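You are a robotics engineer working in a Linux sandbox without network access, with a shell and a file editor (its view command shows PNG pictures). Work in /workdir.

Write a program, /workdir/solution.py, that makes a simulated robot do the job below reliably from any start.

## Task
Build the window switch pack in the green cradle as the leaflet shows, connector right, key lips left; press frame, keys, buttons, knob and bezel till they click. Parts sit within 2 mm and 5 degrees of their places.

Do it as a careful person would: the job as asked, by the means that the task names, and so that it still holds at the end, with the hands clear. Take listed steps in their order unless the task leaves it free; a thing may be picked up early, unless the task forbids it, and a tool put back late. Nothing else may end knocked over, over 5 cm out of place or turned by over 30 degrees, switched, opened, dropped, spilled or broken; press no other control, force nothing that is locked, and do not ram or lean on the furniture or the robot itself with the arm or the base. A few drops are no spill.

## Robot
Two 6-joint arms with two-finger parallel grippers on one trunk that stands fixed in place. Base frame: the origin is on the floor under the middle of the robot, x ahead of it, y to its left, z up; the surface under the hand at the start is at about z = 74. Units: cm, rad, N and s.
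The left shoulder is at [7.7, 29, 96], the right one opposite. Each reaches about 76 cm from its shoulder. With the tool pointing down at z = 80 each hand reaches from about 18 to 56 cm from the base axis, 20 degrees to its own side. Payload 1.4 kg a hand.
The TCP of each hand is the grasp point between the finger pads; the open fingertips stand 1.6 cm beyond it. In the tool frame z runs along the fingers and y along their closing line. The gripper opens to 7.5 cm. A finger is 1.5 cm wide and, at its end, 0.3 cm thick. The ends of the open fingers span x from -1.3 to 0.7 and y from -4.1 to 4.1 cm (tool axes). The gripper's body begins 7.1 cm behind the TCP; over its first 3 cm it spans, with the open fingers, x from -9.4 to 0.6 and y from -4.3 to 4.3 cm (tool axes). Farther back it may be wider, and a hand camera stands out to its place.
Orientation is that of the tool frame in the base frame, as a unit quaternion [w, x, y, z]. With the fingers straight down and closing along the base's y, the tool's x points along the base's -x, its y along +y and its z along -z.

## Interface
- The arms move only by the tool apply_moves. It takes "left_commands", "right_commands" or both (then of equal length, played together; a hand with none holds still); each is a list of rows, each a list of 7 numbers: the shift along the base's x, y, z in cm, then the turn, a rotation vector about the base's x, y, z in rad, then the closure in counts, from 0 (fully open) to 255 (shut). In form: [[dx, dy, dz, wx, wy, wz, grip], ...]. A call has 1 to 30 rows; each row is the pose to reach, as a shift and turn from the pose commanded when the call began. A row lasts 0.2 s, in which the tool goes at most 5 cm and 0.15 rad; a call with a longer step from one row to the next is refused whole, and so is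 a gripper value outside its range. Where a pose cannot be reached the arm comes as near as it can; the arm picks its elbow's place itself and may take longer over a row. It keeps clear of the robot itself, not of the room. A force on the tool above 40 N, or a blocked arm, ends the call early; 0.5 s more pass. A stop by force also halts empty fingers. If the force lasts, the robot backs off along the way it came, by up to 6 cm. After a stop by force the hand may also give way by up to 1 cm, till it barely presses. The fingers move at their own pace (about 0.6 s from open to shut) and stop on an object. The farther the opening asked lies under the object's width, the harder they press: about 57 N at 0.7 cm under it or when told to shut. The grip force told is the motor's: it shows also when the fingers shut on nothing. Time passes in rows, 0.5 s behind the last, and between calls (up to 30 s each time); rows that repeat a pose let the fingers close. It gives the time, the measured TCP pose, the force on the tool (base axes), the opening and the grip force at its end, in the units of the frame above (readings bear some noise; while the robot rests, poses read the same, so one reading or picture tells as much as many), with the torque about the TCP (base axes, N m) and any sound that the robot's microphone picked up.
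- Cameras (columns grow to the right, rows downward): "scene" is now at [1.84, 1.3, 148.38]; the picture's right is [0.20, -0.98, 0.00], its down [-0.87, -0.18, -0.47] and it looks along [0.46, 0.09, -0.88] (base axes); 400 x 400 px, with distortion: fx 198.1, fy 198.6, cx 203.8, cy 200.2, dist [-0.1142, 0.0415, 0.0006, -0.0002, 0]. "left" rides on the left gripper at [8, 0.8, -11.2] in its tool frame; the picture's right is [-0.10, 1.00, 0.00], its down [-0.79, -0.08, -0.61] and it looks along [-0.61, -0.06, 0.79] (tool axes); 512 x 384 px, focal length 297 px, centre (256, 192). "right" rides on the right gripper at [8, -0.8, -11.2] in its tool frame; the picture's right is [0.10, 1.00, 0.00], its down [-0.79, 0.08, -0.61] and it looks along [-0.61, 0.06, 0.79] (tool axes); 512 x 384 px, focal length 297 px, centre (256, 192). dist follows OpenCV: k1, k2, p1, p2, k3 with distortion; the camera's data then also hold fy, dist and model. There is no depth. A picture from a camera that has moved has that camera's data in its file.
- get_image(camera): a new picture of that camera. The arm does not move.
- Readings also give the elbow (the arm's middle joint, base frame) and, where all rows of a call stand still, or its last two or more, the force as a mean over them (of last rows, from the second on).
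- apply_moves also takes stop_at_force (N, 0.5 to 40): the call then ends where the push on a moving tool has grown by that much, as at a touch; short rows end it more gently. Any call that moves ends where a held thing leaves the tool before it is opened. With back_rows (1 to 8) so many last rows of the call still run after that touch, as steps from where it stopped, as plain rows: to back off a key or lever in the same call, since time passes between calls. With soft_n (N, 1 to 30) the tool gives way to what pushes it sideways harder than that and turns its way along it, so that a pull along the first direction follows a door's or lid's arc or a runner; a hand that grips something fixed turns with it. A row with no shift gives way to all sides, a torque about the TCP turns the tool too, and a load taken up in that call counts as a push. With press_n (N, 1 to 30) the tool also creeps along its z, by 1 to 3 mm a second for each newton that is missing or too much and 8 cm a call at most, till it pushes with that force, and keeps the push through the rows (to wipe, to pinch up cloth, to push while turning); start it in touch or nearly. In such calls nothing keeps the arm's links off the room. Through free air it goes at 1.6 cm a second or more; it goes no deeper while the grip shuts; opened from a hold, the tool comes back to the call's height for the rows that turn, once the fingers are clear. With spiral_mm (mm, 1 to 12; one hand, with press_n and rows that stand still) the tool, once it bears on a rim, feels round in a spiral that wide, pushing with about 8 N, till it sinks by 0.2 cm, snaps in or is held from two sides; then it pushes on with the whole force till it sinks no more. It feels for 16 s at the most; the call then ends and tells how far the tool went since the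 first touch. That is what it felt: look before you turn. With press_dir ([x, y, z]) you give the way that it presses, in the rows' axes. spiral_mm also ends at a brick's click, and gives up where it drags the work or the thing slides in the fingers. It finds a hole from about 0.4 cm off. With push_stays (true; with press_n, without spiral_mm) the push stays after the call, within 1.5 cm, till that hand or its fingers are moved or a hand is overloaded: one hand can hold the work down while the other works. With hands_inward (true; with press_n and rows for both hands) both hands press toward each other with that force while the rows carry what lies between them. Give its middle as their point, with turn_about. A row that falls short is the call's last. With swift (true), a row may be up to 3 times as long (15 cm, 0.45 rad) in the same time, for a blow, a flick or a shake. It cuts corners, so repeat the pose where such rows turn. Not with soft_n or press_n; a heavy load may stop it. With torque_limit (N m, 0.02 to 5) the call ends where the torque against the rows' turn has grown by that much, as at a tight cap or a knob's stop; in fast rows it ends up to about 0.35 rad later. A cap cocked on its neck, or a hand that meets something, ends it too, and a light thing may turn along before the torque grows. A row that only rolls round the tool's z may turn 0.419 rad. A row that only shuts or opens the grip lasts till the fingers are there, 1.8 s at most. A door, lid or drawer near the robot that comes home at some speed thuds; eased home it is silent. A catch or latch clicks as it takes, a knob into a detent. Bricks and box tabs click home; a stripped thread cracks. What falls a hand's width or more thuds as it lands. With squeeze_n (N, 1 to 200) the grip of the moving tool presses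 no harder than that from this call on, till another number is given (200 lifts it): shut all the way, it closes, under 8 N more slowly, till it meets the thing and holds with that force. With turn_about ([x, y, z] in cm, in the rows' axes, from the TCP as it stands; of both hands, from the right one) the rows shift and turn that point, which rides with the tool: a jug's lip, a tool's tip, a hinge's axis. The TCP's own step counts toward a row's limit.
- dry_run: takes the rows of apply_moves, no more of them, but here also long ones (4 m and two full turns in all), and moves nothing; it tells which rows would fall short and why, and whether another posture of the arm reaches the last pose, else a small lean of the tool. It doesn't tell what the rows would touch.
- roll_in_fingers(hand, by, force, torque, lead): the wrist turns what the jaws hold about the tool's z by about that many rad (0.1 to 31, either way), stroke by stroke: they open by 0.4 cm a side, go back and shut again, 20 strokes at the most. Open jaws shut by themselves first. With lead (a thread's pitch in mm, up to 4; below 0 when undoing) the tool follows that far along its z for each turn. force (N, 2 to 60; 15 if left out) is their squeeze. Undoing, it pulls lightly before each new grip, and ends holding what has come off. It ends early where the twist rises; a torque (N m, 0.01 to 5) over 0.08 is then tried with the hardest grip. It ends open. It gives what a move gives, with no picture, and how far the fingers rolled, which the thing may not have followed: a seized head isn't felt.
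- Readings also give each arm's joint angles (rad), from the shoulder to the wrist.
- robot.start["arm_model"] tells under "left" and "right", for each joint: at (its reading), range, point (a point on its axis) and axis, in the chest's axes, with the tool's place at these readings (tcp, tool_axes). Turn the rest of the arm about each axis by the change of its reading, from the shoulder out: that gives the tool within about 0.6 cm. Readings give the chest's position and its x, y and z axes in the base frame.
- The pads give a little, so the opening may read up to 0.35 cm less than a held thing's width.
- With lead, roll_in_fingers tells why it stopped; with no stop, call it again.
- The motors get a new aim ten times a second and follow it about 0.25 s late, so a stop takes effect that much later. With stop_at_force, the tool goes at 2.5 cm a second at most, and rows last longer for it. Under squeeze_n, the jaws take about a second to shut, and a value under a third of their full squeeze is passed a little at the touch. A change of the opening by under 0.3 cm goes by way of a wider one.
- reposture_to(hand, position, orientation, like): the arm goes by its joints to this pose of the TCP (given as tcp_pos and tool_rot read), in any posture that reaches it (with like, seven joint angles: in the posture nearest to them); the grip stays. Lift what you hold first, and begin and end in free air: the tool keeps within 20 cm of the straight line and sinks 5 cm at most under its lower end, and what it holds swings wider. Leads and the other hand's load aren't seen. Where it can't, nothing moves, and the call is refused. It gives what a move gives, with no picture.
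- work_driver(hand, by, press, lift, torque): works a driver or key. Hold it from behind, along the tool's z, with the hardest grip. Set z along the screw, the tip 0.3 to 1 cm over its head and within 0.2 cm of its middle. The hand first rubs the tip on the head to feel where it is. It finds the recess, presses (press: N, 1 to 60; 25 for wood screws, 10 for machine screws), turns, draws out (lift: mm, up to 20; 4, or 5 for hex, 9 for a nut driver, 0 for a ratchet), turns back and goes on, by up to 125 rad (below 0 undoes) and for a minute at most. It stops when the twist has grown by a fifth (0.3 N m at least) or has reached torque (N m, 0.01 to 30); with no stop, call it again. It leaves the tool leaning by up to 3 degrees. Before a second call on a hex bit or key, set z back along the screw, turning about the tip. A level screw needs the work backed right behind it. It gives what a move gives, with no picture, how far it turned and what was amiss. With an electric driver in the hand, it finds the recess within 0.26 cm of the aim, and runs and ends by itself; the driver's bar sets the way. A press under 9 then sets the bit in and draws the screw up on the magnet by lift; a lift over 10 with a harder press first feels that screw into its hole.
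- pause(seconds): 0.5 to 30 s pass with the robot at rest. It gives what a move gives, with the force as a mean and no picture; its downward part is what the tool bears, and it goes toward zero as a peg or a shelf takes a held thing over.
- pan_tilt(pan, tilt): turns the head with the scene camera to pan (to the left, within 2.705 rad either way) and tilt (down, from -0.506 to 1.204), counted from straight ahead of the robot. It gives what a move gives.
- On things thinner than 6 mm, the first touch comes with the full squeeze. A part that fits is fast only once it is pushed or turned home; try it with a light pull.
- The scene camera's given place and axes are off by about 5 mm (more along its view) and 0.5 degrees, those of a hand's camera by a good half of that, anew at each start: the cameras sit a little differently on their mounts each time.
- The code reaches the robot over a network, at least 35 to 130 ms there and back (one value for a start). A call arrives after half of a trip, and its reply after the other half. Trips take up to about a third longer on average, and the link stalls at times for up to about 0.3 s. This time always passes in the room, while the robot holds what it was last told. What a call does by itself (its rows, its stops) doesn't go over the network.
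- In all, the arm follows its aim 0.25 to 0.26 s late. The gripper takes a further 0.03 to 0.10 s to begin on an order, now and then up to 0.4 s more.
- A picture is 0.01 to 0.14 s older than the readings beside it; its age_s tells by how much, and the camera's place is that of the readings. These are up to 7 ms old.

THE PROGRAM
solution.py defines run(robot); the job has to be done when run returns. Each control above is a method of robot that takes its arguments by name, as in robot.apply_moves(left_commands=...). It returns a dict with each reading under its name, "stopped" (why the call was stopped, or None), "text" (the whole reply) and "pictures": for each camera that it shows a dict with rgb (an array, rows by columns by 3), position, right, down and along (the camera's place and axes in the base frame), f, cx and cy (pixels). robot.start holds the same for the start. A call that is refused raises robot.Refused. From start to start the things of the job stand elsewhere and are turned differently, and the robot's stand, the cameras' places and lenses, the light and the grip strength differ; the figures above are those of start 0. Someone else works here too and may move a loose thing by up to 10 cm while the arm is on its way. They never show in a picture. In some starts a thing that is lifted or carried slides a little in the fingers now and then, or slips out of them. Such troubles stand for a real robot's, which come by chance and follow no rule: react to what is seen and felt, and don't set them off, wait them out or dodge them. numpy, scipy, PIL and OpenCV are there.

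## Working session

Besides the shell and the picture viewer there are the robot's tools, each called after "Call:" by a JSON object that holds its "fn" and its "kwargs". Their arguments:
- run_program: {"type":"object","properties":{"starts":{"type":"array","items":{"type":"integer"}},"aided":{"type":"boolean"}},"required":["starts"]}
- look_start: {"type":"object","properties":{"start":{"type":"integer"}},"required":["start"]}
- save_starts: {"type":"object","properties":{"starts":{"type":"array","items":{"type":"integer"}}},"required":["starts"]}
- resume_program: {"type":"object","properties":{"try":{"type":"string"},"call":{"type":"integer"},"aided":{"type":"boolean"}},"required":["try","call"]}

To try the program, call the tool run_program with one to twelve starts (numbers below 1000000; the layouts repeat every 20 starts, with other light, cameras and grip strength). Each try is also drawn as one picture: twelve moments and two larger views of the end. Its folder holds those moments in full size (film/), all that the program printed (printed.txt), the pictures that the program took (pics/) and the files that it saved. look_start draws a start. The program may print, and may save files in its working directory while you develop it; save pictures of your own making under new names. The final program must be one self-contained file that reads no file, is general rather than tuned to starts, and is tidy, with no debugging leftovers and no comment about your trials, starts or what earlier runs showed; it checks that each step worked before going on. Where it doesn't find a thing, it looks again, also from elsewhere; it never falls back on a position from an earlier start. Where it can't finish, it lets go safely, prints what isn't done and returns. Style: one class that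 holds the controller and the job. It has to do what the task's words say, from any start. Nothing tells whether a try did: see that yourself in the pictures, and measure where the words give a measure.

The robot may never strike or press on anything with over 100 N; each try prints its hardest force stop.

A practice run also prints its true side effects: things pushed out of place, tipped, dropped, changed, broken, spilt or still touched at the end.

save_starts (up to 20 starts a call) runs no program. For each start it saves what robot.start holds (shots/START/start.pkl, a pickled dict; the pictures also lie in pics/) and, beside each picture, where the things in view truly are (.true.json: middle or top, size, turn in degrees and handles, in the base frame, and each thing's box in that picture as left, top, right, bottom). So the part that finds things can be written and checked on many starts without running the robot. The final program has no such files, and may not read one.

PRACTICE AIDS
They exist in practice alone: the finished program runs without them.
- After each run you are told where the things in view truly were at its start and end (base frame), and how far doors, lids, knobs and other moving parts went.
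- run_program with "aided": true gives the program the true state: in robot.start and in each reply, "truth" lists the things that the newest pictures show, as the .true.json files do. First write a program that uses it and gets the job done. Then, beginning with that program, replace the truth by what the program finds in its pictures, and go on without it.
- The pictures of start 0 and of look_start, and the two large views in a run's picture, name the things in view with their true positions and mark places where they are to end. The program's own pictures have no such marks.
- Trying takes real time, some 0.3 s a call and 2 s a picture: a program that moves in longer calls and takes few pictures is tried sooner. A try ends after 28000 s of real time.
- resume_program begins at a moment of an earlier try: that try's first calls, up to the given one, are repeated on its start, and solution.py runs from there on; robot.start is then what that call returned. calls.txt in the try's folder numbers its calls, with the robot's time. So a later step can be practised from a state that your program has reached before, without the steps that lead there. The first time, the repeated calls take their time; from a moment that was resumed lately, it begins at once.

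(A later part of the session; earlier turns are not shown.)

```bash
cd /workdir/dev; cat src/g_see.py
```

```text
    # ------------------------------------------------------------------------------------------------------ seeing

    def find_bench(self, choice=0):
        """Finds the cradle, the mat and the leaflet with the scene camera, which turns if they are not in view."""
        for arm in self.arms:
            self.withdraw(arm)
        pan, tilt = self.robot.start["head pan, tilt"]
        for turn in (0, 0.6, -0.6):
            if turn:
                self.note(self.robot.pan_tilt(pan=pan + turn, tilt=tilt))
            view = picture_view(self.robot.get_image(camera="scene")["pictures"]["scene"])
            hidden = np.any([shadowed(view, *self.outline(arm, self.tool(arm))) for arm in self.arms], 0)
            mat = mat_coloured(view.soft) & (view.soft[..., 2] > 90)
            if mat.sum() < 1000:
                continue
            pixels = np.argwhere(ndimage.binary_opening(mat, np.ones((5, 5))))[:, ::-1]
            within = cv2.fillConvexPoly(np.zeros(mat.shape, np.uint8), cv2.convexHull(pixels.astype(np.int32)), 1) > 0
            middle = np.median(on_plane(view, pixels, TABLE), 0)
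            for _, place in flat_candidates(view, ["cradle"], middle, 40, hidden & ~mat | ~within)[choice:]:
                facing_away = place[:2, 1] @ place[:2, 3] < 0
                self.bench = node(pose((*place[:2, 3], TABLE), (0, 0, heading(place) + np.pi * facing_away)))
                self.cradle = node(pose((0, 0, PLATE)), self.bench, SHAPES["cradle"], kind="cradle", step=None)
                self.mat, bounds = surroundings(view, self.bench, hidden & ~mat)
                self.things, self.room = [self.cradle], self.room[:1] + bounds
                self.unseen = self.on_mat(self.cells(), 0) / (1 + (norm(self.cells() - self.bench.local[:3, 3]) / 27) ** 4)
                self.bare = np.zeros(self.unseen.shape, bool)
                return self.calibrate()
        raise Setback("the cradle is not in view")

    def calibration_slopes(self, arm, joints):
        """The hand's pose, and how it changes on the bench with each arm's zero and stand errors and the bench's place."""
        tool, slopes = arm.stand @ chain(arm.links, joints)[0], np.zeros((6, 25))

        def rigid(pivot):
            return np.block([[np.eye(3), np.cross(np.eye(3), tool[:3, 3] - pivot).T], [np.zeros((3, 3)), np.eye(3)]])

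        first = 11 * (arm is self.arms[1])
        slopes[:, first:first + 11] = np.c_[jacobian(arm.links, joints, tool[:3, 3]), rigid(arm.links.base)[:, :5]]
        slopes[:, 22:] = -rigid(self.bench.local[:3, 3])[:, [0, 1, 5]]
        return tool, np.kron(np.eye(2), tool[:3, :3].T) @ slopes

    def calibrate(self):
        """Fits the arms' errors and the bench's place to the hand poses that the pictures have shown."""
        stiffness = np.array([0.01, 0.015, 0.02, 0.04, 0.04, 0.04, 0.3, 0.3, 0.3, 0.012, 0.012] * 2 + [1.2, 1.2, 0.04]) ** -2
        for _ in range(3):
            state = np.r_[*(np.r_[arm.zero, arm.stand_error] for arm in self.arms),
                          (self.bench.local - self.bench.prior)[:2, 3], offset(self.bench.prior, self.bench.local)[5]]
            information, pull = np.diag(stiffness), -stiffness * state
            for arm, joints, seen, certainty in self.sightings[:16] + self.sightings[16:][-50:]:
                tool, slopes = self.calibration_slopes(arm, joints + arm.zero)
                miss = offset(tool, self.bench.local @ seen)
                if len(self.sightings) > 10:
                    certainty = certainty / (1 + miss @ certainty @ miss / 30)
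                information += slopes.T @ certainty @ slopes
                pull += slopes.T @ certainty @ miss
            self.doubt = np.linalg.inv(information)
            step = self.doubt @ pull
            for arm, change in zip(self.arms, (step[:11], step[11:22])):
                arm.zero, arm.stand_error = arm.zero + change[:6], arm.stand_error + change[6:]
                arm.stand = pose(arm.links.base + arm.stand_error[:3], (*arm.stand_error[3:], 0)) @ pose(-arm.links.base)
            self.bench.local = pose((*step[22:24], 0)) @ self.bench.local @ pose(turn=(0, 0, step[24]))

    def hand_nodes(self, arm):
        """The hand as a node that pictures may correct, with its fingers, its palm and what it holds."""
        arm.trim = np.eye(4)
        slopes = self.calibration_slopes(arm, arm.joints)[1]
        arm.hand = node(self.tool(arm), sigma=np.sqrt(np.diag(slopes @ self.doubt @ slopes.T) + HAND_SIGMA ** 2))
        gap = arm.gap if arm.held else arm.opening
        arm.fingers = [node(pose((0, side * gap / 2, 0)), arm.hand, shape) for side, shape in zip(BOTH, FINGERS)]
        if arm.held:
            arm.held.parent = arm.hand
        return arm.fingers + [node(np.eye(4), arm.hand, PALM)]

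    def picture(self, arm):
        """A picture from the hand's camera. Its place tells the joints' readings, which may still have changed."""
        view = picture_view(self.robot.get_image(camera=arm.name)["pictures"][arm.name], arm.gains)
        arm.gains, arm.joints = view.gains, solve_joints(arm.links, view.local @ inverse(arm.mount.prior))[0]
        view.usable[288:] = 0
        return view

    def attach(self, arm, view):
        """Puts the view on the hand, and masks the fingers and the other arm."""
        if len(arm.views) < 4 and not arm.held and arm.opening > 2:
            self.fit_mount(arm, view)
        view.parent, view.local = arm.hand, arm.mount.local
        other = self.other(arm)
        view.usable = view.usable * ~silhouettes(view, arm.fingers + other.fingers, 2)
        view.usable *= ~shadowed(view, *arm_spheres(other.links, self.tool(other), other.joints))

    def fit_mount(self, arm, view):
        """Finds how the camera sits on the hand, from the fingers in its first pictures."""
        fingers = [node(finger.local, shape=finger.shape) for finger in arm.fingers]
        arm.views.append((Record(**{**vars(view), "local": np.eye(4), "parent": arm.mount}), fingers))
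        fit([(arm.views[-1][0], finger) for finger in fingers], [arm.mount], fingers, (14, 5, 3) if len(arm.views) == 1 else (3,))
        for reach in (2, 1.5):
            found = [probes(old, finger, pair) for old, pair in arm.views for finger in pair]
            adjust([match(probe, reach) for probe in found if probe], [arm.mount], 0.3 + 0.4 * reach)

    def look(self, arms, focus=()):
        """Takes a picture with each arm's camera and corrects the hands and the things in view by them.

        Each thing that was compared gets, as its share, how much of its outline was found.
        """
        views = [self.picture(arm) for arm in arms]
        scene = self.things + [part for arm in self.arms for part in self.hand_nodes(arm)]
        pairs = []
        for arm, view in zip(arms, views):
            self.attach(arm, view)
            view.scene = scene
            pairs += [(view, thing) for thing in self.landmarks(view, focus)]
            self.register(arm, [pair for pair in pairs if pair[0] is view and among(self.bench, lineage(pair[1]))], scene)
        free = [thing for thing in self.things if thing.sigma is not None and any(thing is pair[1] for pair in pairs)]
        for thing in free:
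            thing.prior = thing.local
        roaming = [thing for thing in free if max(thing.sigma[:3]) > 0.12]
        fit([pair for pair in pairs if among(pair[1], roaming)], roaming, scene, (10, 4))
        free = [arm.hand for arm in arms] + free
        result = fit(pairs, free, scene, (3, 1.5, 1.5))
        for thing in self.things:
            mine = [k for k, pair in enumerate(pairs) if pair[1] is thing]
            thing.count = result.count[mine].sum()
            thing.share = result.share[mine] @ result.count[mine] / max(thing.count, 1)
        self.learn(arms, free, result.information)
        return views

    def register(self, arm, pairs, scene):
        """Places the hand roughly by the things on the bench, searching wider while they do not agree."""
        hand, sigma = arm.hand, arm.hand.sigma
        best = (0.3, hand.local, sigma)
        for widening in (1, 4):
            hand.local, hand.sigma = hand.prior, widening * sigma
            vague = 300 * (norm(hand.sigma[:3]) / 25 + norm(hand.sigma[3:]))
            result = fit(pairs, [hand], scene, (min(2.5 * vague, 60),) * int(vague > 4) + (12, 5) * int(vague > 10) + (4, 2))
            share = result.share @ result.count / (result.count.sum() + 20 * widening) - 0.02 * widening
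            best = (share, hand.local, hand.sigma) if share > best[0] else best
            if share > 0.6 or result.count.sum() < 100:
                break
        _, hand.local, hand.sigma = best

    def landmarks(self, view, focus):
        """The things that a picture shows best, and those of special interest."""
        sizes = []
        for thing in self.things:
            pixels, depth = project(view, moved(world(thing), thing.shape.mids[::3]))
            visible = sample(view.usable, pixels) * (depth > 2) * (depth < 45)
            sizes.append(visible.sum() / max(depth.mean(), 10) ** 2 + among(thing, focus))
        return [self.things[k] for k in np.argsort(sizes)[::-1][:9] if sizes[k] > 0.008]

    def learn(self, arms, free, information):
        """Keeps what a fit has shown: how sure the things' places are now, and where the hands truly were."""
        prior = np.concatenate([np.square(item.sigma) for item in free]) ** -1
        doubt = np.linalg.inv(information + np.diag(prior))
        for thing, sigma in list(zip(free, np.sqrt(np.diag(doubt)).reshape(-1, 6)))[len(arms):]:
            if thing.share > 0.5:
                least = np.repeat([1, 1 / norm(thing.shape.high)], 3) * (0.1 if self.is_loose(thing) else 0.03)
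                thing.sigma = np.minimum(thing.sigma, np.maximum(1.5 * sigma, least))
            else:
                thing.local = thing.prior
        seen = [inverse(self.bench.local) @ arm.hand.local for arm in self.arms]
        for k, arm in enumerate(arms):
            own = slice(6 * k, 6 * k + 6)
            gained = (np.linalg.inv(doubt[own, own]) - np.diag(prior[own])) / 3
            certainty = gained @ np.linalg.inv(np.eye(6) + np.diag(HAND_SIGMA ** 2) @ gained)
            joints = arm.joints + FLEX * weight_torques(arm.links, arm.joints) - BACKLASH * arm.lead
            if all(old[0] is not arm or np.abs(old[1] - joints).max() > 0.08 for old in self.sightings[-6:]):
                self.sightings.append((arm, joints, seen[arm is self.arms[1]], certainty))
        self.calibrate()
        for arm, local in zip(self.arms, seen):
            arm.hand.local = self.bench.local @ local
            if among(arm, arms):
                arm.trim = inverse(self.tool(arm)) @ arm.hand.local

    def missing(self):
        kinds = STANDS + [step.kind for step in STEPS]
        for thing in self.built + [thing for thing in self.things if not among(thing, self.built)]:
            if thing.kind in kinds:
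                kinds.remove(thing.kind)
        return kinds

    def take_stock(self, view):
        """Forgets the loose parts that the picture does not show where they were, and looks for those not known."""
        gone = [thing for thing in self.things if self.is_loose(thing) and thing.count >= 14 and thing.share < 0.5]
        for thing in gone:
            self.forget(thing)
        view.scene = [thing for thing in view.scene if not among(thing, gone)]
        self.spot_large(view, LONG + STANDS[:1])
        self.spot_large(view, STANDS[1:])
        self.spot_small(view)
        pixels, depth = project(view, self.cells())
        clear = (sample(cv2.erode(view.usable, np.ones((21, 21))), pixels) > 0.5) & (depth > 5)
        self.unseen[clear & (norm(self.cells() - world(view)[:3, 3]) < 40)] *= 0.1
        self.bare[clear] = sample(cv2.blur(tones(view.soft)[..., 0], (21, 21)), pixels)[clear] > 0.95

    def is_loose(self, thing):
        return thing.step is None and thing.parent is self.bench and thing.kind not in STANDS + ["cradle"]

    def new_thing(self, kind, place, sigma=None):
        return node(inverse(self.bench.local) @ place, self.bench, SHAPES[kind], sigma, kind=kind, step=None, share=0, count=0)

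    def refine(self, view, thing, reaches):
        result = fit([(view, thing)], [thing], view.scene, reaches)
        thing.share, thing.count = result.share[0], result.count[0]
        return thing

    def spot_large(self, view, kinds):
        if not set(kinds) & set(self.missing()):
            return
        hidden = silhouettes(view, [thing for thing in self.things if thing.kind not in STANDS + ["cradle"] * (kinds[0] in LONG)
                                    or thing.kind in STANDS and kinds[0] in STANDS])
        middle, found = on_plane(view, np.array([256.0, 130]), TABLE), []
        for kind, place in flat_candidates(view, [kind for kind in kinds if kind in self.missing()], middle, 30, hidden):
            sight = place[:3, 3] - world(view)[:3, 3]
            for height, rise, lean in [(0, 0.012, 0.002), (1.15, 0.15, 0.004), (0.6, 0.5, 0.08)][:1 if kind in STANDS else 3]:
                top = place[:3, 3] + sight / sight[2] * (height + 0.6 * SHAPES[kind].high[2] - 1.2)
                start = pose((*top[:2], TABLE + height), place[:3, :3])
                thing = self.refine(view, self.new_thing(kind, start, leeway(start, 1, 0.1, rise, lean)), (12, 5, 4, 3))
                if thing.share > 0.45:
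                    self.turn_right_way(view, thing)
                    found.append(self.refine(view, thing, (4, 3, 1.5)))
                if not 0.25 < thing.share < 0.9:
                    break
        for thing in sorted(found, key=lambda thing: -thing.share):
            taken = any(norm(world(old)[:2, 3] - world(thing)[:2, 3]) < 2.5 for old in self.things if old.kind in kinds)
            if thing.share > 0.7 and thing.count > 45 and thing.kind in self.missing() and not taken:
                thing.sigma = leeway(thing.local, 0.2, 0.02, *[0.2, 0.03] * (thing.kind in LONG))
                self.things.append(thing)
                view.scene.append(thing)

    def turn_right_way(self, view, thing):
        """Turns a nearly symmetric thing by half a turn if the picture says so; returns how clearly (cm2) it speaks."""
        twin = node(thing.local @ pose(turn=(0, 0, np.pi)), thing.parent, thing.shape)
        fits = colour_fits(view, view.usable, [thing, twin], moved(world(thing), (0, 0, thing.shape.high[2] / 2)))
        if fits[1][0] > fits[0][0] + 0.03:
            thing.local = thing.prior = twin.local
        return abs(fits[1][0] - fits[0][0])

    def spot_small(self, view):
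        surprise = surprises(view, view.scene)
        for kinds, pixel, radius in colour_patches(view, surprise):
            middle = on_plane(view, pixel, TABLE + 0.8)
            distance = norm(middle - world(view)[:3, 3])
            column, row = pixel.astype(int)
            plausible = (0.4 if len(kinds) > 1 else 0.2) < radius * distance / view.focal < 1.8
            if plausible and distance < 42 and self.on_mat(middle, -2) and surprise[row - 1:row + 2, column - 1:column + 2].any():
                thing = self.identify(view, surprise, kinds, middle)
                if thing:
                    self.things.append(thing)
                    view.scene.append(thing)
                    surprise = surprise * ~silhouettes(view, [thing], 2)

    def on_mat(self, points, margin):
        """Whether points lie over the mat and in front of the leaflet."""
        beyond = np.abs(moved(inverse(self.bench.local), points)[..., :2] - self.mat.mean(0)) - np.ptp(self.mat, axis=0) / 2
        at_leaflet = moved(inverse(world(self.room[1])), points)
        return (beyond.max(-1) < -margin) & ((at_leaflet[..., 1] < -margin) | (np.abs(at_leaflet[..., 0]) > 21.5 + margin))

    def identify(self, view, surprise, kinds, middle):
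        """The small part, and the way it lies, that explains the picture best around a point; None if none does."""
        best = None
        for tumbled in (False, True):
            guesses = [self.new_thing(kind, resting(kind, rotation((0, 0, yaw)) @ lie, (*middle[:2], TABLE)))
                       for kind in kinds for lie, period in LIES[kind.split()[-1]][tumbled:None if tumbled else 1]
                       for yaw in np.radians(np.arange(0, period, 15))]
            fits = colour_fits(view, surprise, guesses, middle, 8)
            for thing, (gain, right_tone, shift) in sorted(zip(guesses, fits), key=lambda pair: -pair[1][0])[:2 + 2 * len(kinds)]:
                place = pose(shift) @ world(thing)
                whole = sample(view.usable, project(view, moved(place, box_corners(thing.shape)))[0]).mean()
                if whole < 0.8 or right_tone < 0.6:
                    continue
                thing = self.refine(view, self.new_thing(thing.kind, place, leeway(place, 0.25, 0.2)), (3, 2, 1.5))
                centre = moved(world(thing), (thing.shape.low + thing.shape.high) / 2)
                (gain, thing.error, _), = colour_fits(view, surprise, [thing], centre)
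                thing.merit = gain * (0.5 + thing.share) * (0.85 if tumbled else 1)
                if thing.share > 0.7 and thing.count >= 12 and gain > 0.25 and distance_to(self.things, centre) > 0.25:
                    best = thing if best is None or thing.merit > best.merit else best
            if best and best.share > 0.88:
                break
        return best

    def view_point(self, point, distance=30, pixel=(256, 85), arms=None, avoid=None):
        """Brings a hand's camera over a point, looking down as steeply as it can, and returns that arm.

        avoid collects the directions that the point has been seen from; a new one is preferred.
        """
        options = []
        for arm in arms or [arm for arm in self.arms if not arm.held]:
            tools, sights, cost = self.vantages(arm, point, distance, pixel)
            if len(tools):
                cost += 2 * np.arccos(sights[:, 2]) + 0.5 * (self.clearance(arm, tools) < 1)
                for sight in avoid or []:
                    cost += 2 * np.exp(-(norm(sights - sight) / 0.4) ** 2)
                options.append((cost.min(), arm, tools[cost.argmin()], sights[cost.argmin()]))
        if not options:
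            return None
        _, arm, tool, sight = min(options, key=lambda option: option[0])
        if avoid is not None:
            avoid.append(sight)
        centres, radii = self.outline(self.other(arm), self.tool(self.other(arm)))
        if (norm(np.cross(centres - point, sight)) - radii).min() < 0.45 * distance:
            self.withdraw(self.other(arm))
        arm.opening = (6, 3, 5, 4, NARROW)[len(arm.views)]
        self.travel(arm, tool)
        return arm

    def calibrate_arms(self):
        """Shows the cradle to each hand's camera from several sides."""
        for arm in sorted(self.arms, key=lambda arm: norm(arm.links.base - self.bench.local[:3, 3])):
            sights, good = [], 0
            for distance, pixel in [(24, (256, 85)), (19, (256, 85)), (27, (95, 120)), (27, (417, 120))] * 2:
                if good < 4 and self.view_point(world(self.cradle)[:3, 3], distance, pixel, [arm], sights):
                    kept = len(self.sightings)
                    view, = self.look([arm], [self.cradle])
                    if self.cradle.share > 0.45:
                        good += 1
                        self.take_stock(view)
                    else:
                        del self.sightings[kept:]
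                        self.calibrate()
            if good < 2:
                raise Setback(f"the {arm.name} hand's camera does not find the cradle")

    def search(self, done, views=14):
        """Looks over the mat until done() holds, each time at the piece of it that is least known."""
        for _ in range(views):
            if done():
                break
            cells = self.cells()
            point = cells.reshape(-1, 3)[ndimage.gaussian_filter(self.unseen, 3, mode="constant").argmax()]
            self.unseen *= 1 - 0.5 * np.exp(-(norm(cells - point) / 9) ** 2)
            arm = self.view_point(point)
            if arm:
                self.take_stock(*self.look([arm]))
        return done()

    def cells(self):
        """A grid of points over the mat."""
        x, y = np.meshgrid(*(np.arange(low + 1, high, 2) for low, high in self.mat.T))
        return moved(self.bench.local, np.stack([x, y, np.ones_like(x)], -1))

    def forget(self, thing):
        """Drops a thing from the map; the next search begins around where it was."""
        cells = self.cells()
        self.unseen += 3 * self.unseen.max() * np.exp(-(norm(cells - world(thing)[:3, 3]) / 11) ** 2) * self.on_mat(cells, 0)
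        self.things = [other for other in self.things if other is not thing]
```

```bash
cd /workdir/dev; cat src/h_plan.py src/i_job.py; cat tap.py e11.py ed.py
```

```text
    # ---------------------------------------------------------------------------------------------------- planning

    def seat(self, step):
        """Where a part belongs, given where the part that guides it has been seen."""
        base = world(next(thing for thing in [self.cradle] + self.built if thing.kind == step.base))
        return pose((*base[:2, 3], TABLE), (0, 0, heading(base))) @ step.seat

    def posture_costs(self, arm, tools, care=1):
        """How badly the arm stands at tool poses near the table; a stretched arm moves less exactly."""
        cost = np.full(tools.shape[:-2], np.inf)
        possible = (tools[..., 2, 2] < -0.6) & (tools[..., 2, 0] < 0.68)
        if possible.any():
            _, slack, bend = self.reach(arm, tools[possible])
            reached = (slack > 0.05) & (bend > 0.33)
            possible[possible] = reached
            room = self.clearance(arm, tools[possible], False)
            cost[possible] = (care * 0.25 / bend[reached] ** 2 + 3 * np.maximum(0.25 - slack[reached], 0)
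                              + np.maximum(1.3 - room, 0) + np.where(room > 0.2, 0, np.inf))
        return cost + care * (tools[..., 2, 0] + 0.2) ** 2

    def finger_room(self, tool, width, obstacles):
        """The opening that leaves the fingers most room between the part and the obstacles, and that room."""
        openings = np.minimum(width + np.array([0.5, 0.8, 1.2, 1.8]), OPEN)
        points = np.array([moved(tool, finger_points(opening)) for opening in openings])
        rooms = np.minimum(distance_to(obstacles, points).min(1), (openings - width) / 2)
        return openings[(rooms + 0.02 * openings).argmax()], rooms.max()

    def rests_for(self, thing):
        """Poses in which a part could be put down: on bare mat or, for the flat parts, on the rails."""
        others, cells = [other for other in self.things if other is not thing], self.cells()
        bare = (self.bare | (distance_to([thing], cells) < 2.5) | (distance_to(others, cells) < 2.5)) & self.on_mat(cells, 1)
        spots = self.random.permutation(cells[ndimage.binary_erosion(bare) & (distance_to(others, cells) > 3.3)])
        tumbled = thing.kind not in LONG and world(thing)[2, 2] < 0.8
        turns = [resting(thing.kind, rotation((0, 0, yaw)) @ lie, (0, 0, 0)) for yaw in np.radians(np.arange(0, 360, 15))
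                 for lie in [np.eye(3), ON_SIDE, ON_SIDE.T, ON_END, ON_END.T, ON_TOP][:6 if tumbled else 1]]
        rests = (np.array([pose((*spot[:2], TABLE)) for spot in spots]).reshape(-1, 1, 4, 4) @ turns).reshape(-1, 4, 4)
        if thing.kind in LONG:
            footprint = np.array([(x, y, 0.5) for x in np.linspace(thing.shape.low[0], thing.shape.high[0], 12) for y in (-3, -1, 1, 3)])
            points = carried(rests, footprint)
            index = (moved(inverse(self.bench.local), points)[..., 1::-1] - self.mat[0, ::-1] - 1) / 2
            free = ndimage.map_coordinates(bare, np.moveaxis(index, -1, 0), order=0) & (distance_to(others, points - (0, 0, 0.3)) > 1)
            on_rails = [world(rails) @ pose((0, y, rails.shape.high[2]), (0, 0, yaw)) for rails in others for y in (-3.5, 0, 3.5)
                        for yaw in (0, np.pi) if rails.kind == "rails"]
            on_rails = [rest for rest in on_rails if distance_to([other for other in others if other.kind != "rails"], moved(rest, footprint)).min() > 1]
            return np.array(on_rails + list(self.random.permutation(rests[free.all(1)])[:800]))
        return self.random.permutation(rests)[:4000 if tumbled else 800]

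    def plan(self, thing, step):
        """Which arm takes a part and how; and, unless it can be built in so, where it is put down for a new grip."""
        grips = grips_on(thing.kind)

        def costs(places, care=1):
            tools = places[:, None] @ grips.tools
            lowest = tools[..., 2, 3] + FINGER_END * tools[..., 2, 2] - FINGER_HALF * np.abs(tools[..., 2, 0])
            return np.stack([self.posture_costs(arm, tools, care) + np.where(lowest > TABLE - 0.06, 0, np.inf) for arm in self.arms], 1)

        place = raised(world(thing), max(0, TABLE - moved(world(thing), box_corners(thing.shape))[:, 2].min()))
        taking = costs(place[None])[0] + grips.costs
        for arm, tool in self.failures:
            alike = np.exp(-((place @ grips.tools - tool) ** 2 @ (8, 8, 8, 0.1)).sum(1))
            taking[int(arm is self.arms[1])] += alike
        obstacles = [other for other in self.things if other is not thing]
        for k in np.flatnonzero(np.isfinite(taking).any(0)):
            room = self.finger_room(place @ grips.tools[k], grips.widths[k], obstacles)[1]
            taking[:, k] += 3 * max(0.5 - room, 0) + 20 * max(0.1 - room, 0)
        direct = costs(self.seat(step)[None], 3)[0] + np.where(grips.final, 0, np.inf)
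        onward, rests = direct, []
        if (taking + direct).min() > direct.min() + REGRIP and len(rests := self.rests_for(thing)):
            at_rest = costs(rests)
            for _ in range(4):
                via = REGRIP + at_rest + (at_rest + grips.costs + onward).min((1, 2), keepdims=True)
                onward = np.minimum(direct, via.min(0))
        side, k = np.unravel_index((taking + onward).argmin(), taking.shape)
        if np.isinf(taking[side, k] + onward[side, k]):
            return None
        rest = None if onward[side, k] == direct[side, k] else rests[via[:, side, k].argmin()]
        return Record(thing=thing, arm=self.arms[side], grip=grips.tools[k], width=grips.widths[k], rest=rest,
                      cost=taking[side, k] + onward[side, k])

    # ---------------------------------------------------------------------------------------------------- handling

    def set_fingers(self, arm, opening):
        """Opens or shuts the fingers while friction holds the arm where it is."""
        arm.opening = opening
        self.send(arm, [arm.joints + 0.3 * arm.lead * self.friction(arm, arm.joints)] * 5)

    def aiming(self, arm, target, point, side, turn, lean):
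        """The way a point of the hand goes per cm of height when the shoulder alone lifts it, and a measure for settle
        that tells how far from the target the hand would come down that way.
        """
        way = jacobian(arm.links, self.readings_for(arm, target), moved(target, point))[:3, 1]
        measure = np.diag([1 / side, 1 / side, 1, 1 / lean, 1 / lean, 1 / turn])
        measure[:2, 2] = -way[:2] / way[2] / side
        return way / way[2], measure

    def sink(self, arm, point, depth):
        """Lowers a point of the hand by the shoulder alone, which leaves the other joints exactly where they are."""
        lever = jacobian(arm.links, arm.joints, moved(self.tool(arm), point))[2, 1]
        friction, shoulder = self.friction(arm, arm.joints), np.eye(6)[1]
        arm.lead[1] = 1
        start = arm.joints + arm.lead * friction * (0.5, 1, 0, 0.25, 0.5, 0.5) + shoulder * arm.drag[0]
        self.send(arm, [start - shoulder * depth / lever * part for part in [*eased(depth / 0.15), 1]])

    def press(self, arm, target, point, force):
        """Moves straight to the target and bears down with a point of the hand; all joints give way evenly."""
        aims, lead = [], arm.lead
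        tools = line_between(self.tool(arm), target, 0.2)
        loads = np.r_[np.zeros(len(tools)), np.linspace(0, force, 2 + int(force / 3))[1:], force]
        last = arm.joints
        for tool, load in zip([*tools, *[target] * len(loads)], loads):
            joints = self.readings_for(arm, tool)
            lever = jacobian(arm.links, joints, moved(tool, point))[2]
            lead, last = np.clip(lead + (joints - last) / 0.002, -1, 1), joints
            aims.append(joints + lead * self.friction(arm, joints) * (0.5, 1, 1, 1, 0.5, 0.5) - lever * load / STIFFNESS)
        self.send(arm, aims)
        arm.lead, lowest = lead, self.tool(arm)
        self.send(arm, [(aims[-1] + arm.joints) / 2, arm.joints])
        return lowest

    def lift_off(self, arm, height):
        start = self.tool(arm)
        self.follow(arm, line_between(start, raised(start, height), 0.7))

    def pick(self, plan):
        """Looks closely at the part, takes it and lifts it."""
        arm, thing = plan.arm, plan.thing
        obstacles = [other for other in self.things if other is not thing]
        arm.opening, _ = self.finger_room(world(thing) @ plan.grip, plan.width, obstacles)
        planned = world(thing)
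        self.travel(arm, raised(planned @ plan.grip, 2.6))
        thing.sigma = np.maximum(thing.sigma, leeway(thing.local, 0.3, 0.05))
        self.take_stock(*self.look([arm], [thing]))
        change = offset(planned, world(thing))
        if not among(thing, self.things) or thing.share < 0.5 or norm(change[:3]) > 1.2 or norm(change[3:]) > 0.3:
            raise Setback(f"the {thing.kind} is not where it was")
        target = world(thing) @ plan.grip
        self.failures.append((arm, target))
        arm.opening, room = self.finger_room(target, plan.width, [other for other in self.things if other is not thing])
        top = moved(world(thing), box_corners(thing.shape))[:, 2].max()
        above = np.clip(top + 0.3 - moved(target, finger_points(0))[:, 2].min(), 0.6, 1.3)
        side = np.clip(0.4 * room, 0.07, 0.2)
        for height in (above, 0):
            self.glide(arm, raised(target, height))
            self.settle(arm, raised(target, height), FINGERTIP, np.diag([1 / side, 1 / side, 1, 20, 20, 25]), 3)
        for _ in range(2):
            high = moved(self.tool(arm), FINGERTIP)[2] - moved(target, FINGERTIP)[2]
            if high > 0.12:
                self.sink(arm, FINGERTIP, high)
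        self.set_fingers(arm, 0)
        if not -0.4 < arm.gap - plan.width < 0.25:
            raise Setback(f"the fingers have not caught the {thing.kind}")
        self.take_hold(arm, plan)
        self.lift_off(arm, 1.3)
        beneath = self.room[0].shape.high[0] + 1 - moved(self.tool(arm) @ thing.local, box_corners(thing.shape))[:, 0].min()
        if beneath > 0:
            self.glide(arm, pose((beneath, 0, 0)) @ self.tool(arm))
        self.check_hold(arm, [arm])
        self.failures.pop()

    def take_hold(self, arm, plan):
        """Hangs the part on the hand, squared and centred by the fingers."""
        thing, meant = plan.thing, inverse(plan.grip)
        found = inverse(self.tool(arm)) @ world(thing) @ plan.grip
        shift = moved(found, FINGERTIP) * (1, 0, 1)
        thing.local = pose(shift, rotvec(found[:3, :3]) * (0, 1, 0)) @ pose(-FINGERTIP) @ meant
        squeezed = np.abs(thing.local[1, :3]) > 0.7
        thing.play = np.r_[np.where(squeezed, 0.03, 0.15), np.where(squeezed, 0.06, 0.015)]
        thing.parent, arm.held = arm.hand, thing

    def check_hold(self, arm, arms, focus=(), looseness=1.0):
        """Measures how the part sits in the fingers."""
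        thing = arm.held
        for widening in (looseness, 3):
            thing.sigma = thing.play * widening
            self.look(arms, [thing, *focus])
            if thing.share > 0.55:
                return
        raise Setback(f"the {thing.kind} has slipped")

    def let_go(self, arm, opening):
        """Opens the fingers; the part belongs to the bench again."""
        thing, arm.held = arm.held, None
        thing.parent, thing.local = self.bench, inverse(self.bench.local) @ self.tool(arm) @ thing.local
        self.set_fingers(arm, min(opening, OPEN))
        return thing

    def put_down(self, plan):
        """Puts the held part down for a new grip."""
        arm, thing = plan.arm, plan.thing
        self.travel(arm, raised(plan.rest @ plan.grip, 1.5))
        self.check_hold(arm, [arm])
        target = plan.rest @ plan.grip
        lowest = moved(target @ thing.local, box_corners(thing.shape))[:, 2].min()
        target = raised(target, moved(plan.rest, box_corners(thing.shape))[:, 2].min() - lowest)
        self.glide(arm, raised(target, -0.1), 0.3)
        self.let_go(arm, plan.width + 1.5)
        thing.local = inverse(self.bench.local) @ pose((*world(thing)[:2, 3], plan.rest[2, 3]), plan.rest[:3, :3])
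        thing.sigma = leeway(thing.local, 0.3, 0.08)
        self.lift_off(arm, 3)
        self.take_stock(*self.look([arm], [thing]))

    def fetch(self, step):
        """Gets a part for the step into a hand, held so that it can be built in. Returns the last plan."""
        def candidates():
            return [thing for thing in self.things if self.is_loose(thing) and thing.kind == step.kind]

        for _ in range(5):
            if not self.search(candidates):
                raise Setback(f"no {step.kind} is to be seen")
            plans = [plan for plan in (self.plan(thing, step) for thing in candidates()) if plan]
            if not plans:
                for thing in candidates():
                    self.forget(thing)
                raise Setback(f"the {step.kind} is out of reach")
            plan = min(plans, key=lambda plan: plan.cost)
            self.pick(plan)
            if plan.rest is None:
                return plan
            self.put_down(plan)
        raise Setback(f"no good grip on the {step.kind}")

    # ---------------------------------------------------------------------------------------------------- building

    def watch(self, worker, tool, point):
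        """Brings the other hand's camera to where it sees a point from the side while the worker is at a pose."""
        arm = self.other(worker)
        tools, sights, cost = self.vantages(arm, point, 21, (256, 95), 15000)
        here = self.tool(arm)
        eye = here @ arm.mount.local
        pixel, depth = project(Record(focal=297, centre=np.array([256, 192])), point, eye)
        if depth > 0 and (np.abs(pixel - (256, 90)) < (190, 60)).all():
            tools, sights = np.concatenate([tools, [here]]), np.vstack([sights, unit(eye[:3, 3] - point)])
            cost = np.r_[cost, 8 * np.log(norm(eye[:3, 3] - point) / 21) ** 2 - 0.3]
        centres, radii = self.outline(worker, np.array([tool, raised(tool, 4)]))
        centres, radii = centres.reshape(-1, 3), np.tile(radii, 2)
        own, own_radii = self.outline(arm, tools)
        room = ((norm(own[:, :, None] - centres) - radii).min(2) - own_radii).min(1)
        along = np.clip(sights @ (centres - point).T, 0, 25)
        blocked = (radii - norm(point + sights[:, None] * along[..., None] - centres))[:, radii > 1.7].max(1)
        own_sight = unit(moved(tool, worker.mount.local[:3, 3]) - point)
        cost = (cost + np.maximum(5.5 - room, 0) + np.maximum(blocked + 1, 0) + 3 * (sights @ own_sight) ** 4
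                + 8 * np.maximum(0.5 - sights[:, 2], 0))
        arm.opening = NARROW
        if norm(offset(here, tools[cost.argmin()])) > 1e-3 or arm.gap > NARROW + 0.5:
            self.travel(arm, tools[cost.argmin()])

    def insert(self, plan, step):
        """Brings the held part over its place by what both cameras show, and sets it in."""
        arm, thing = plan.arm, plan.thing
        guides = [other for other in self.things if other is self.cradle or other.kind == step.base and other.step]
        long = step.kind in LONG

        def target(height):
            return raised(self.seat(step), height) @ inverse(thing.local)

        self.watch(arm, target(step.entry), self.seat(step)[:3, 3] + (0, 0, step.entry))
        self.travel(arm, target(step.entry + 2))
        self.check_hold(arm, self.arms, guides)
        way, measure = self.aiming(arm, target(step.entry), thing.local[:3, 3], 0.05, *((0.009, 0.03) if long else (0.04, 0.07)))
        for round_number in range(6):
            hover, point = pose(0.3 * way) @ target(step.entry), thing.local[:3, 3]
            miss = moved(hover, point) - moved(self.tool(arm), point)
            if round_number and self.settle(arm, hover, point, measure, 0) < 1 + 0.15 * round_number:
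                break
            if norm(miss) > 0.35 or miss[2] > 0.2:
                self.glide(arm, hover, 0.3)
            self.settle(arm, hover, point, measure, 4)
            self.check_hold(arm, self.arms, guides, 0.3)
        point = thing.local[:3, 3]
        self.sink(arm, point, moved(self.tool(arm), point)[2] - self.seat(step)[2, 3] - step.entry + 0.2)
        return point

    def home(self, plan, step):
        arm, thing = plan.arm, plan.thing
        point = thing.local[:3, 3]
        lowest = self.press(arm, self.seat(step) @ inverse(thing.local), point, 3)
        return lowest


# ======== DEV HARNESS
import pickle, time, traceback, re, os
LOG=open('log.txt','w')
np.set_printoptions(precision=2,suppress=True,linewidth=220)
def L(*a): print(*a,file=LOG,flush=True)
USUAL=re.compile(r"(left|right)_(tcp_pos|tool_rot|ft_force|mean force|torque|finger_gap|grip_force|joint angles|elbow)|stopped|text|time|chest|head pan|pictures|taken|truth|(left|right) joints allow")
class Tap:
    def __init__(s,robot):
        s.r=robot; s.start=robot.start; s.Refused=robot.Refused; s.n=0; s.f=open('calls.pkl','wb'); pickle.dump(('start',{},dict(robot.start)),s.f); s.t=0; s.odd=[]
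    def mark(s,tag,**kw): pickle.dump(('mark',dict(kw,tag=tag),None),s.f); s.f.flush()
    def __getattr__(s,name):
        def call(**kw):
            s.n+=1
            out=getattr(s.r,name)(**kw); o=dict(out)
            o['pictures']={c:{**p,'rgb':None} for c,p in (out.get('pictures') or {}).items()}; o['n']=s.n
            pickle.dump((name,kw,o),s.f); s.f.flush(); s.t=out.get('time',s.t)
            if out.get('truth'): s.truth=out['truth']
            odd={k:v for k,v in out.items() if not USUAL.match(k)}
            if out.get('stopped'): odd['stopped']=out['stopped']
            if odd and not (name=='dry_run' and not any('short' in k for k in odd)): L('   !',s.n,name,str(odd)[:300]); s.odd.append(odd)
            return out
        return call
NAMES={'dark grey housing':'housing','green circuit board':'board','silicone key pad':'pad','white guide frame':'frame','grey trim bezel':'bezel','orange pusher':'pusher','silver window key':'silver key','black window key':'black key','red push button':'red button','green push button':'green button','blue push button':'blue button','black mirror knob':'knob'}
def mm(a,b): return (offset(a,b)*[10,10,10,57.3,57.3,57.3]).round(1)
def desc(t): return f"{t.kind}@{t.local[:3,3].round(1)}{np.degrees(heading(t.local)):.0f}/{np.degrees(np.arccos(np.clip(t.local[2,2],-1,1))):.0f} s{t.share:.2f}x{t.count:.0f}"
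class Dev(SwitchPackBuilder):
    def snapshot(s,tag,views):
        s.robot.mark(tag,n=s.robot.n,cams=[world(v) for v in views],bench=s.bench.local,mat=s.mat,leaflet=s.room[1].local,things=[dict(kind=t.kind,pose=world(t),share=t.share,count=t.count,sigma=t.sigma,held=t.parent is not s.bench,built=t.step is not None) for t in s.things],
            arms=[dict(hand=a.hand.local,mount=a.mount.local,gap=a.gap if a.held else a.opening,zero=a.zero,joints=a.joints,lead=a.lead,opening=a.opening) for a in s.arms])
    def look(s,arms,focus=()):
        t=time.process_time(); v=super().look(arms,focus); s.snapshot('look',v)
        L(f' look#{s.robot.n} t={s.robot.t} cpu={time.process_time()-t:.1f}',*[f'{a.name[0]}{mm(np.eye(4),a.trim)}' for a in arms],' '.join(f"{'*'*among(t,focus)}{t.kind[:3]}{t.share:.2f}" for t in s.things if t.count and (among(t,focus) or t.share<.6)),*[f'held{mm(a.held.prior,a.held.local)}' for a in arms if a.held]); return v
    def plan(s,t,st):
        p=super().plan(t,st); L('plan',desc(t),p and (p.arm.name,round(-np.degrees(np.arcsin((world(t)@p.grip)[2,0]))),round(float(p.cost),1),p.rest is not None)); return p
    def settle(s,arm,target,point,m,tries=8):
        n=s.robot.n;e=lambda:((moved(s.tool(arm),point)-moved(target,point))*10).round(1);a=e();r=super().settle(arm,target,point,m,tries);L(f'   settle#{n}',a,*([s.robot.n-n,e()] if s.robot.n>n else []),round(r,1));return r
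    def rel(s,arm,step): return mm(s.seat(step),s.tool(arm)@arm.held.local)
    def take_stock(s,view):
        t=time.process_time(); old=list(s.things); super().take_stock(view); s.snapshot('stock',[view])
        for x in old:
            if not among(x,s.things): L('   - lost',desc(x))
        for x in s.things:
            if not among(x,old): L('   + new',desc(x),f"e{getattr(x,'error',0):.2f} m{getattr(x,'merit',0):.2f}")
        if time.process_time()-t>.2: L(f'   stock cpu={time.process_time()-t:.1f}')
def run(robot):
    t=Tap(robot); b=Dev(t)
    def tr(th):
        c=[x for x in t.truth if NAMES.get(x['name'])==th.kind]
        if c: x=min(c,key=lambda x:norm(x['centre']-world(th)[:3,3]));return x['centre'],x['yaw'],x['tilt'],x['foot_top_z']
    try:
        b.find_bench(); b.calibrate_arms()
        b.search(lambda:not set(b.missing())-set(STANDS),8); L('missing',b.missing())
        for step in STEPS:
            L('=====',step.kind,t.n)
            for k in range(3):
                try: plan=b.fetch(step);break
                except Setback as e: L('SETBACK',e);assert not any(a.held for a in b.arms)
            arm,th=plan.arm,plan.thing;L('gap',arm.gap,plan.width)
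            point=b.insert(plan,step);L('sunk',b.rel(arm,step))
            T=b.seat(step)@inverse(th.local)
            for f in ([2,6,11,17,24] if step.clicks else [2]):
                lo=b.press(arm,raised(T,.4*(step.kind in('board','pad'))),point,f);L('press',f,t.n,mm(b.seat(step),lo@th.local),b.rel(arm,step)[2])
            th.sigma=th.play;b.look(b.arms,[th]);L('seen',mm(b.seat(step),world(th)),tr(th))
            b.let_go(arm,plan.width+(.35 if 'key' in step.kind else .8));b.lift_off(arm,3)
            th.local=inverse(b.bench.local)@b.seat(step);th.step=step;b.built.append(th);th.sigma=np.array([.1,.1,.2,.03,.03,.03])
            b.look(b.arms,[th]);L('BUILT',step.kind,mm(b.seat(step),world(th)),round(th.share,2),tr(th))
            if step.kind=='frame': b.things=[x for x in b.things if x.kind not in('board','pad')]
    except Exception: L(traceback.format_exc()); print('EXC')
"tiny source editing helpers: put(file,text) replaces top-level defs / methods by name; sub(file,a,b)"
import re,glob
def path(f): return glob.glob(f'/workdir/dev/src/{f}*.py')[0] if len(f)==1 else f
def span(s,name,ind):
    m=re.search(rf'^{ind}def {name}\(',s,re.M)
    if not m: return None
    e=re.search(rf'\n\n+(?= {{0,{len(ind)}}}\S)',s[m.start():])
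    return m.start(),(m.start()+e.start() if e else len(s.rstrip('\n')))
def put(f,text):
    p=path(f);s=open(p).read();text=text.strip('\n');ind=re.match(' *',text).group();last=None
    for d in re.split(rf'\n\n+(?={ind}def )',text):
        name=re.match(r' *def (\w+)',d).group(1);sp=span(s,name,ind);gap='\n\n' if ind else '\n\n\n'
        if sp: s=s[:sp[0]]+d+s[sp[1]:]
        elif last: e=span(s,last,ind)[1]; s=s[:e]+gap+d+s[e:]
        else: s=s.rstrip('\n')+gap+d+'\n'
        last=name
    open(p,'w').write(s)
def drop(f,*names):
    p=path(f);s=open(p).read()
    for n in names:
        a,b=span(s,n,'') or span(s,n,'    '); s=s[:a].rstrip('\n')+s[b:]
    open(p,'w').write(s)
def sub(f,a,b):
    p=path(f);s=open(p).read();assert s.count(a)==1,(a,s.count(a));open(p,'w').write(s.replace(a,b))
```

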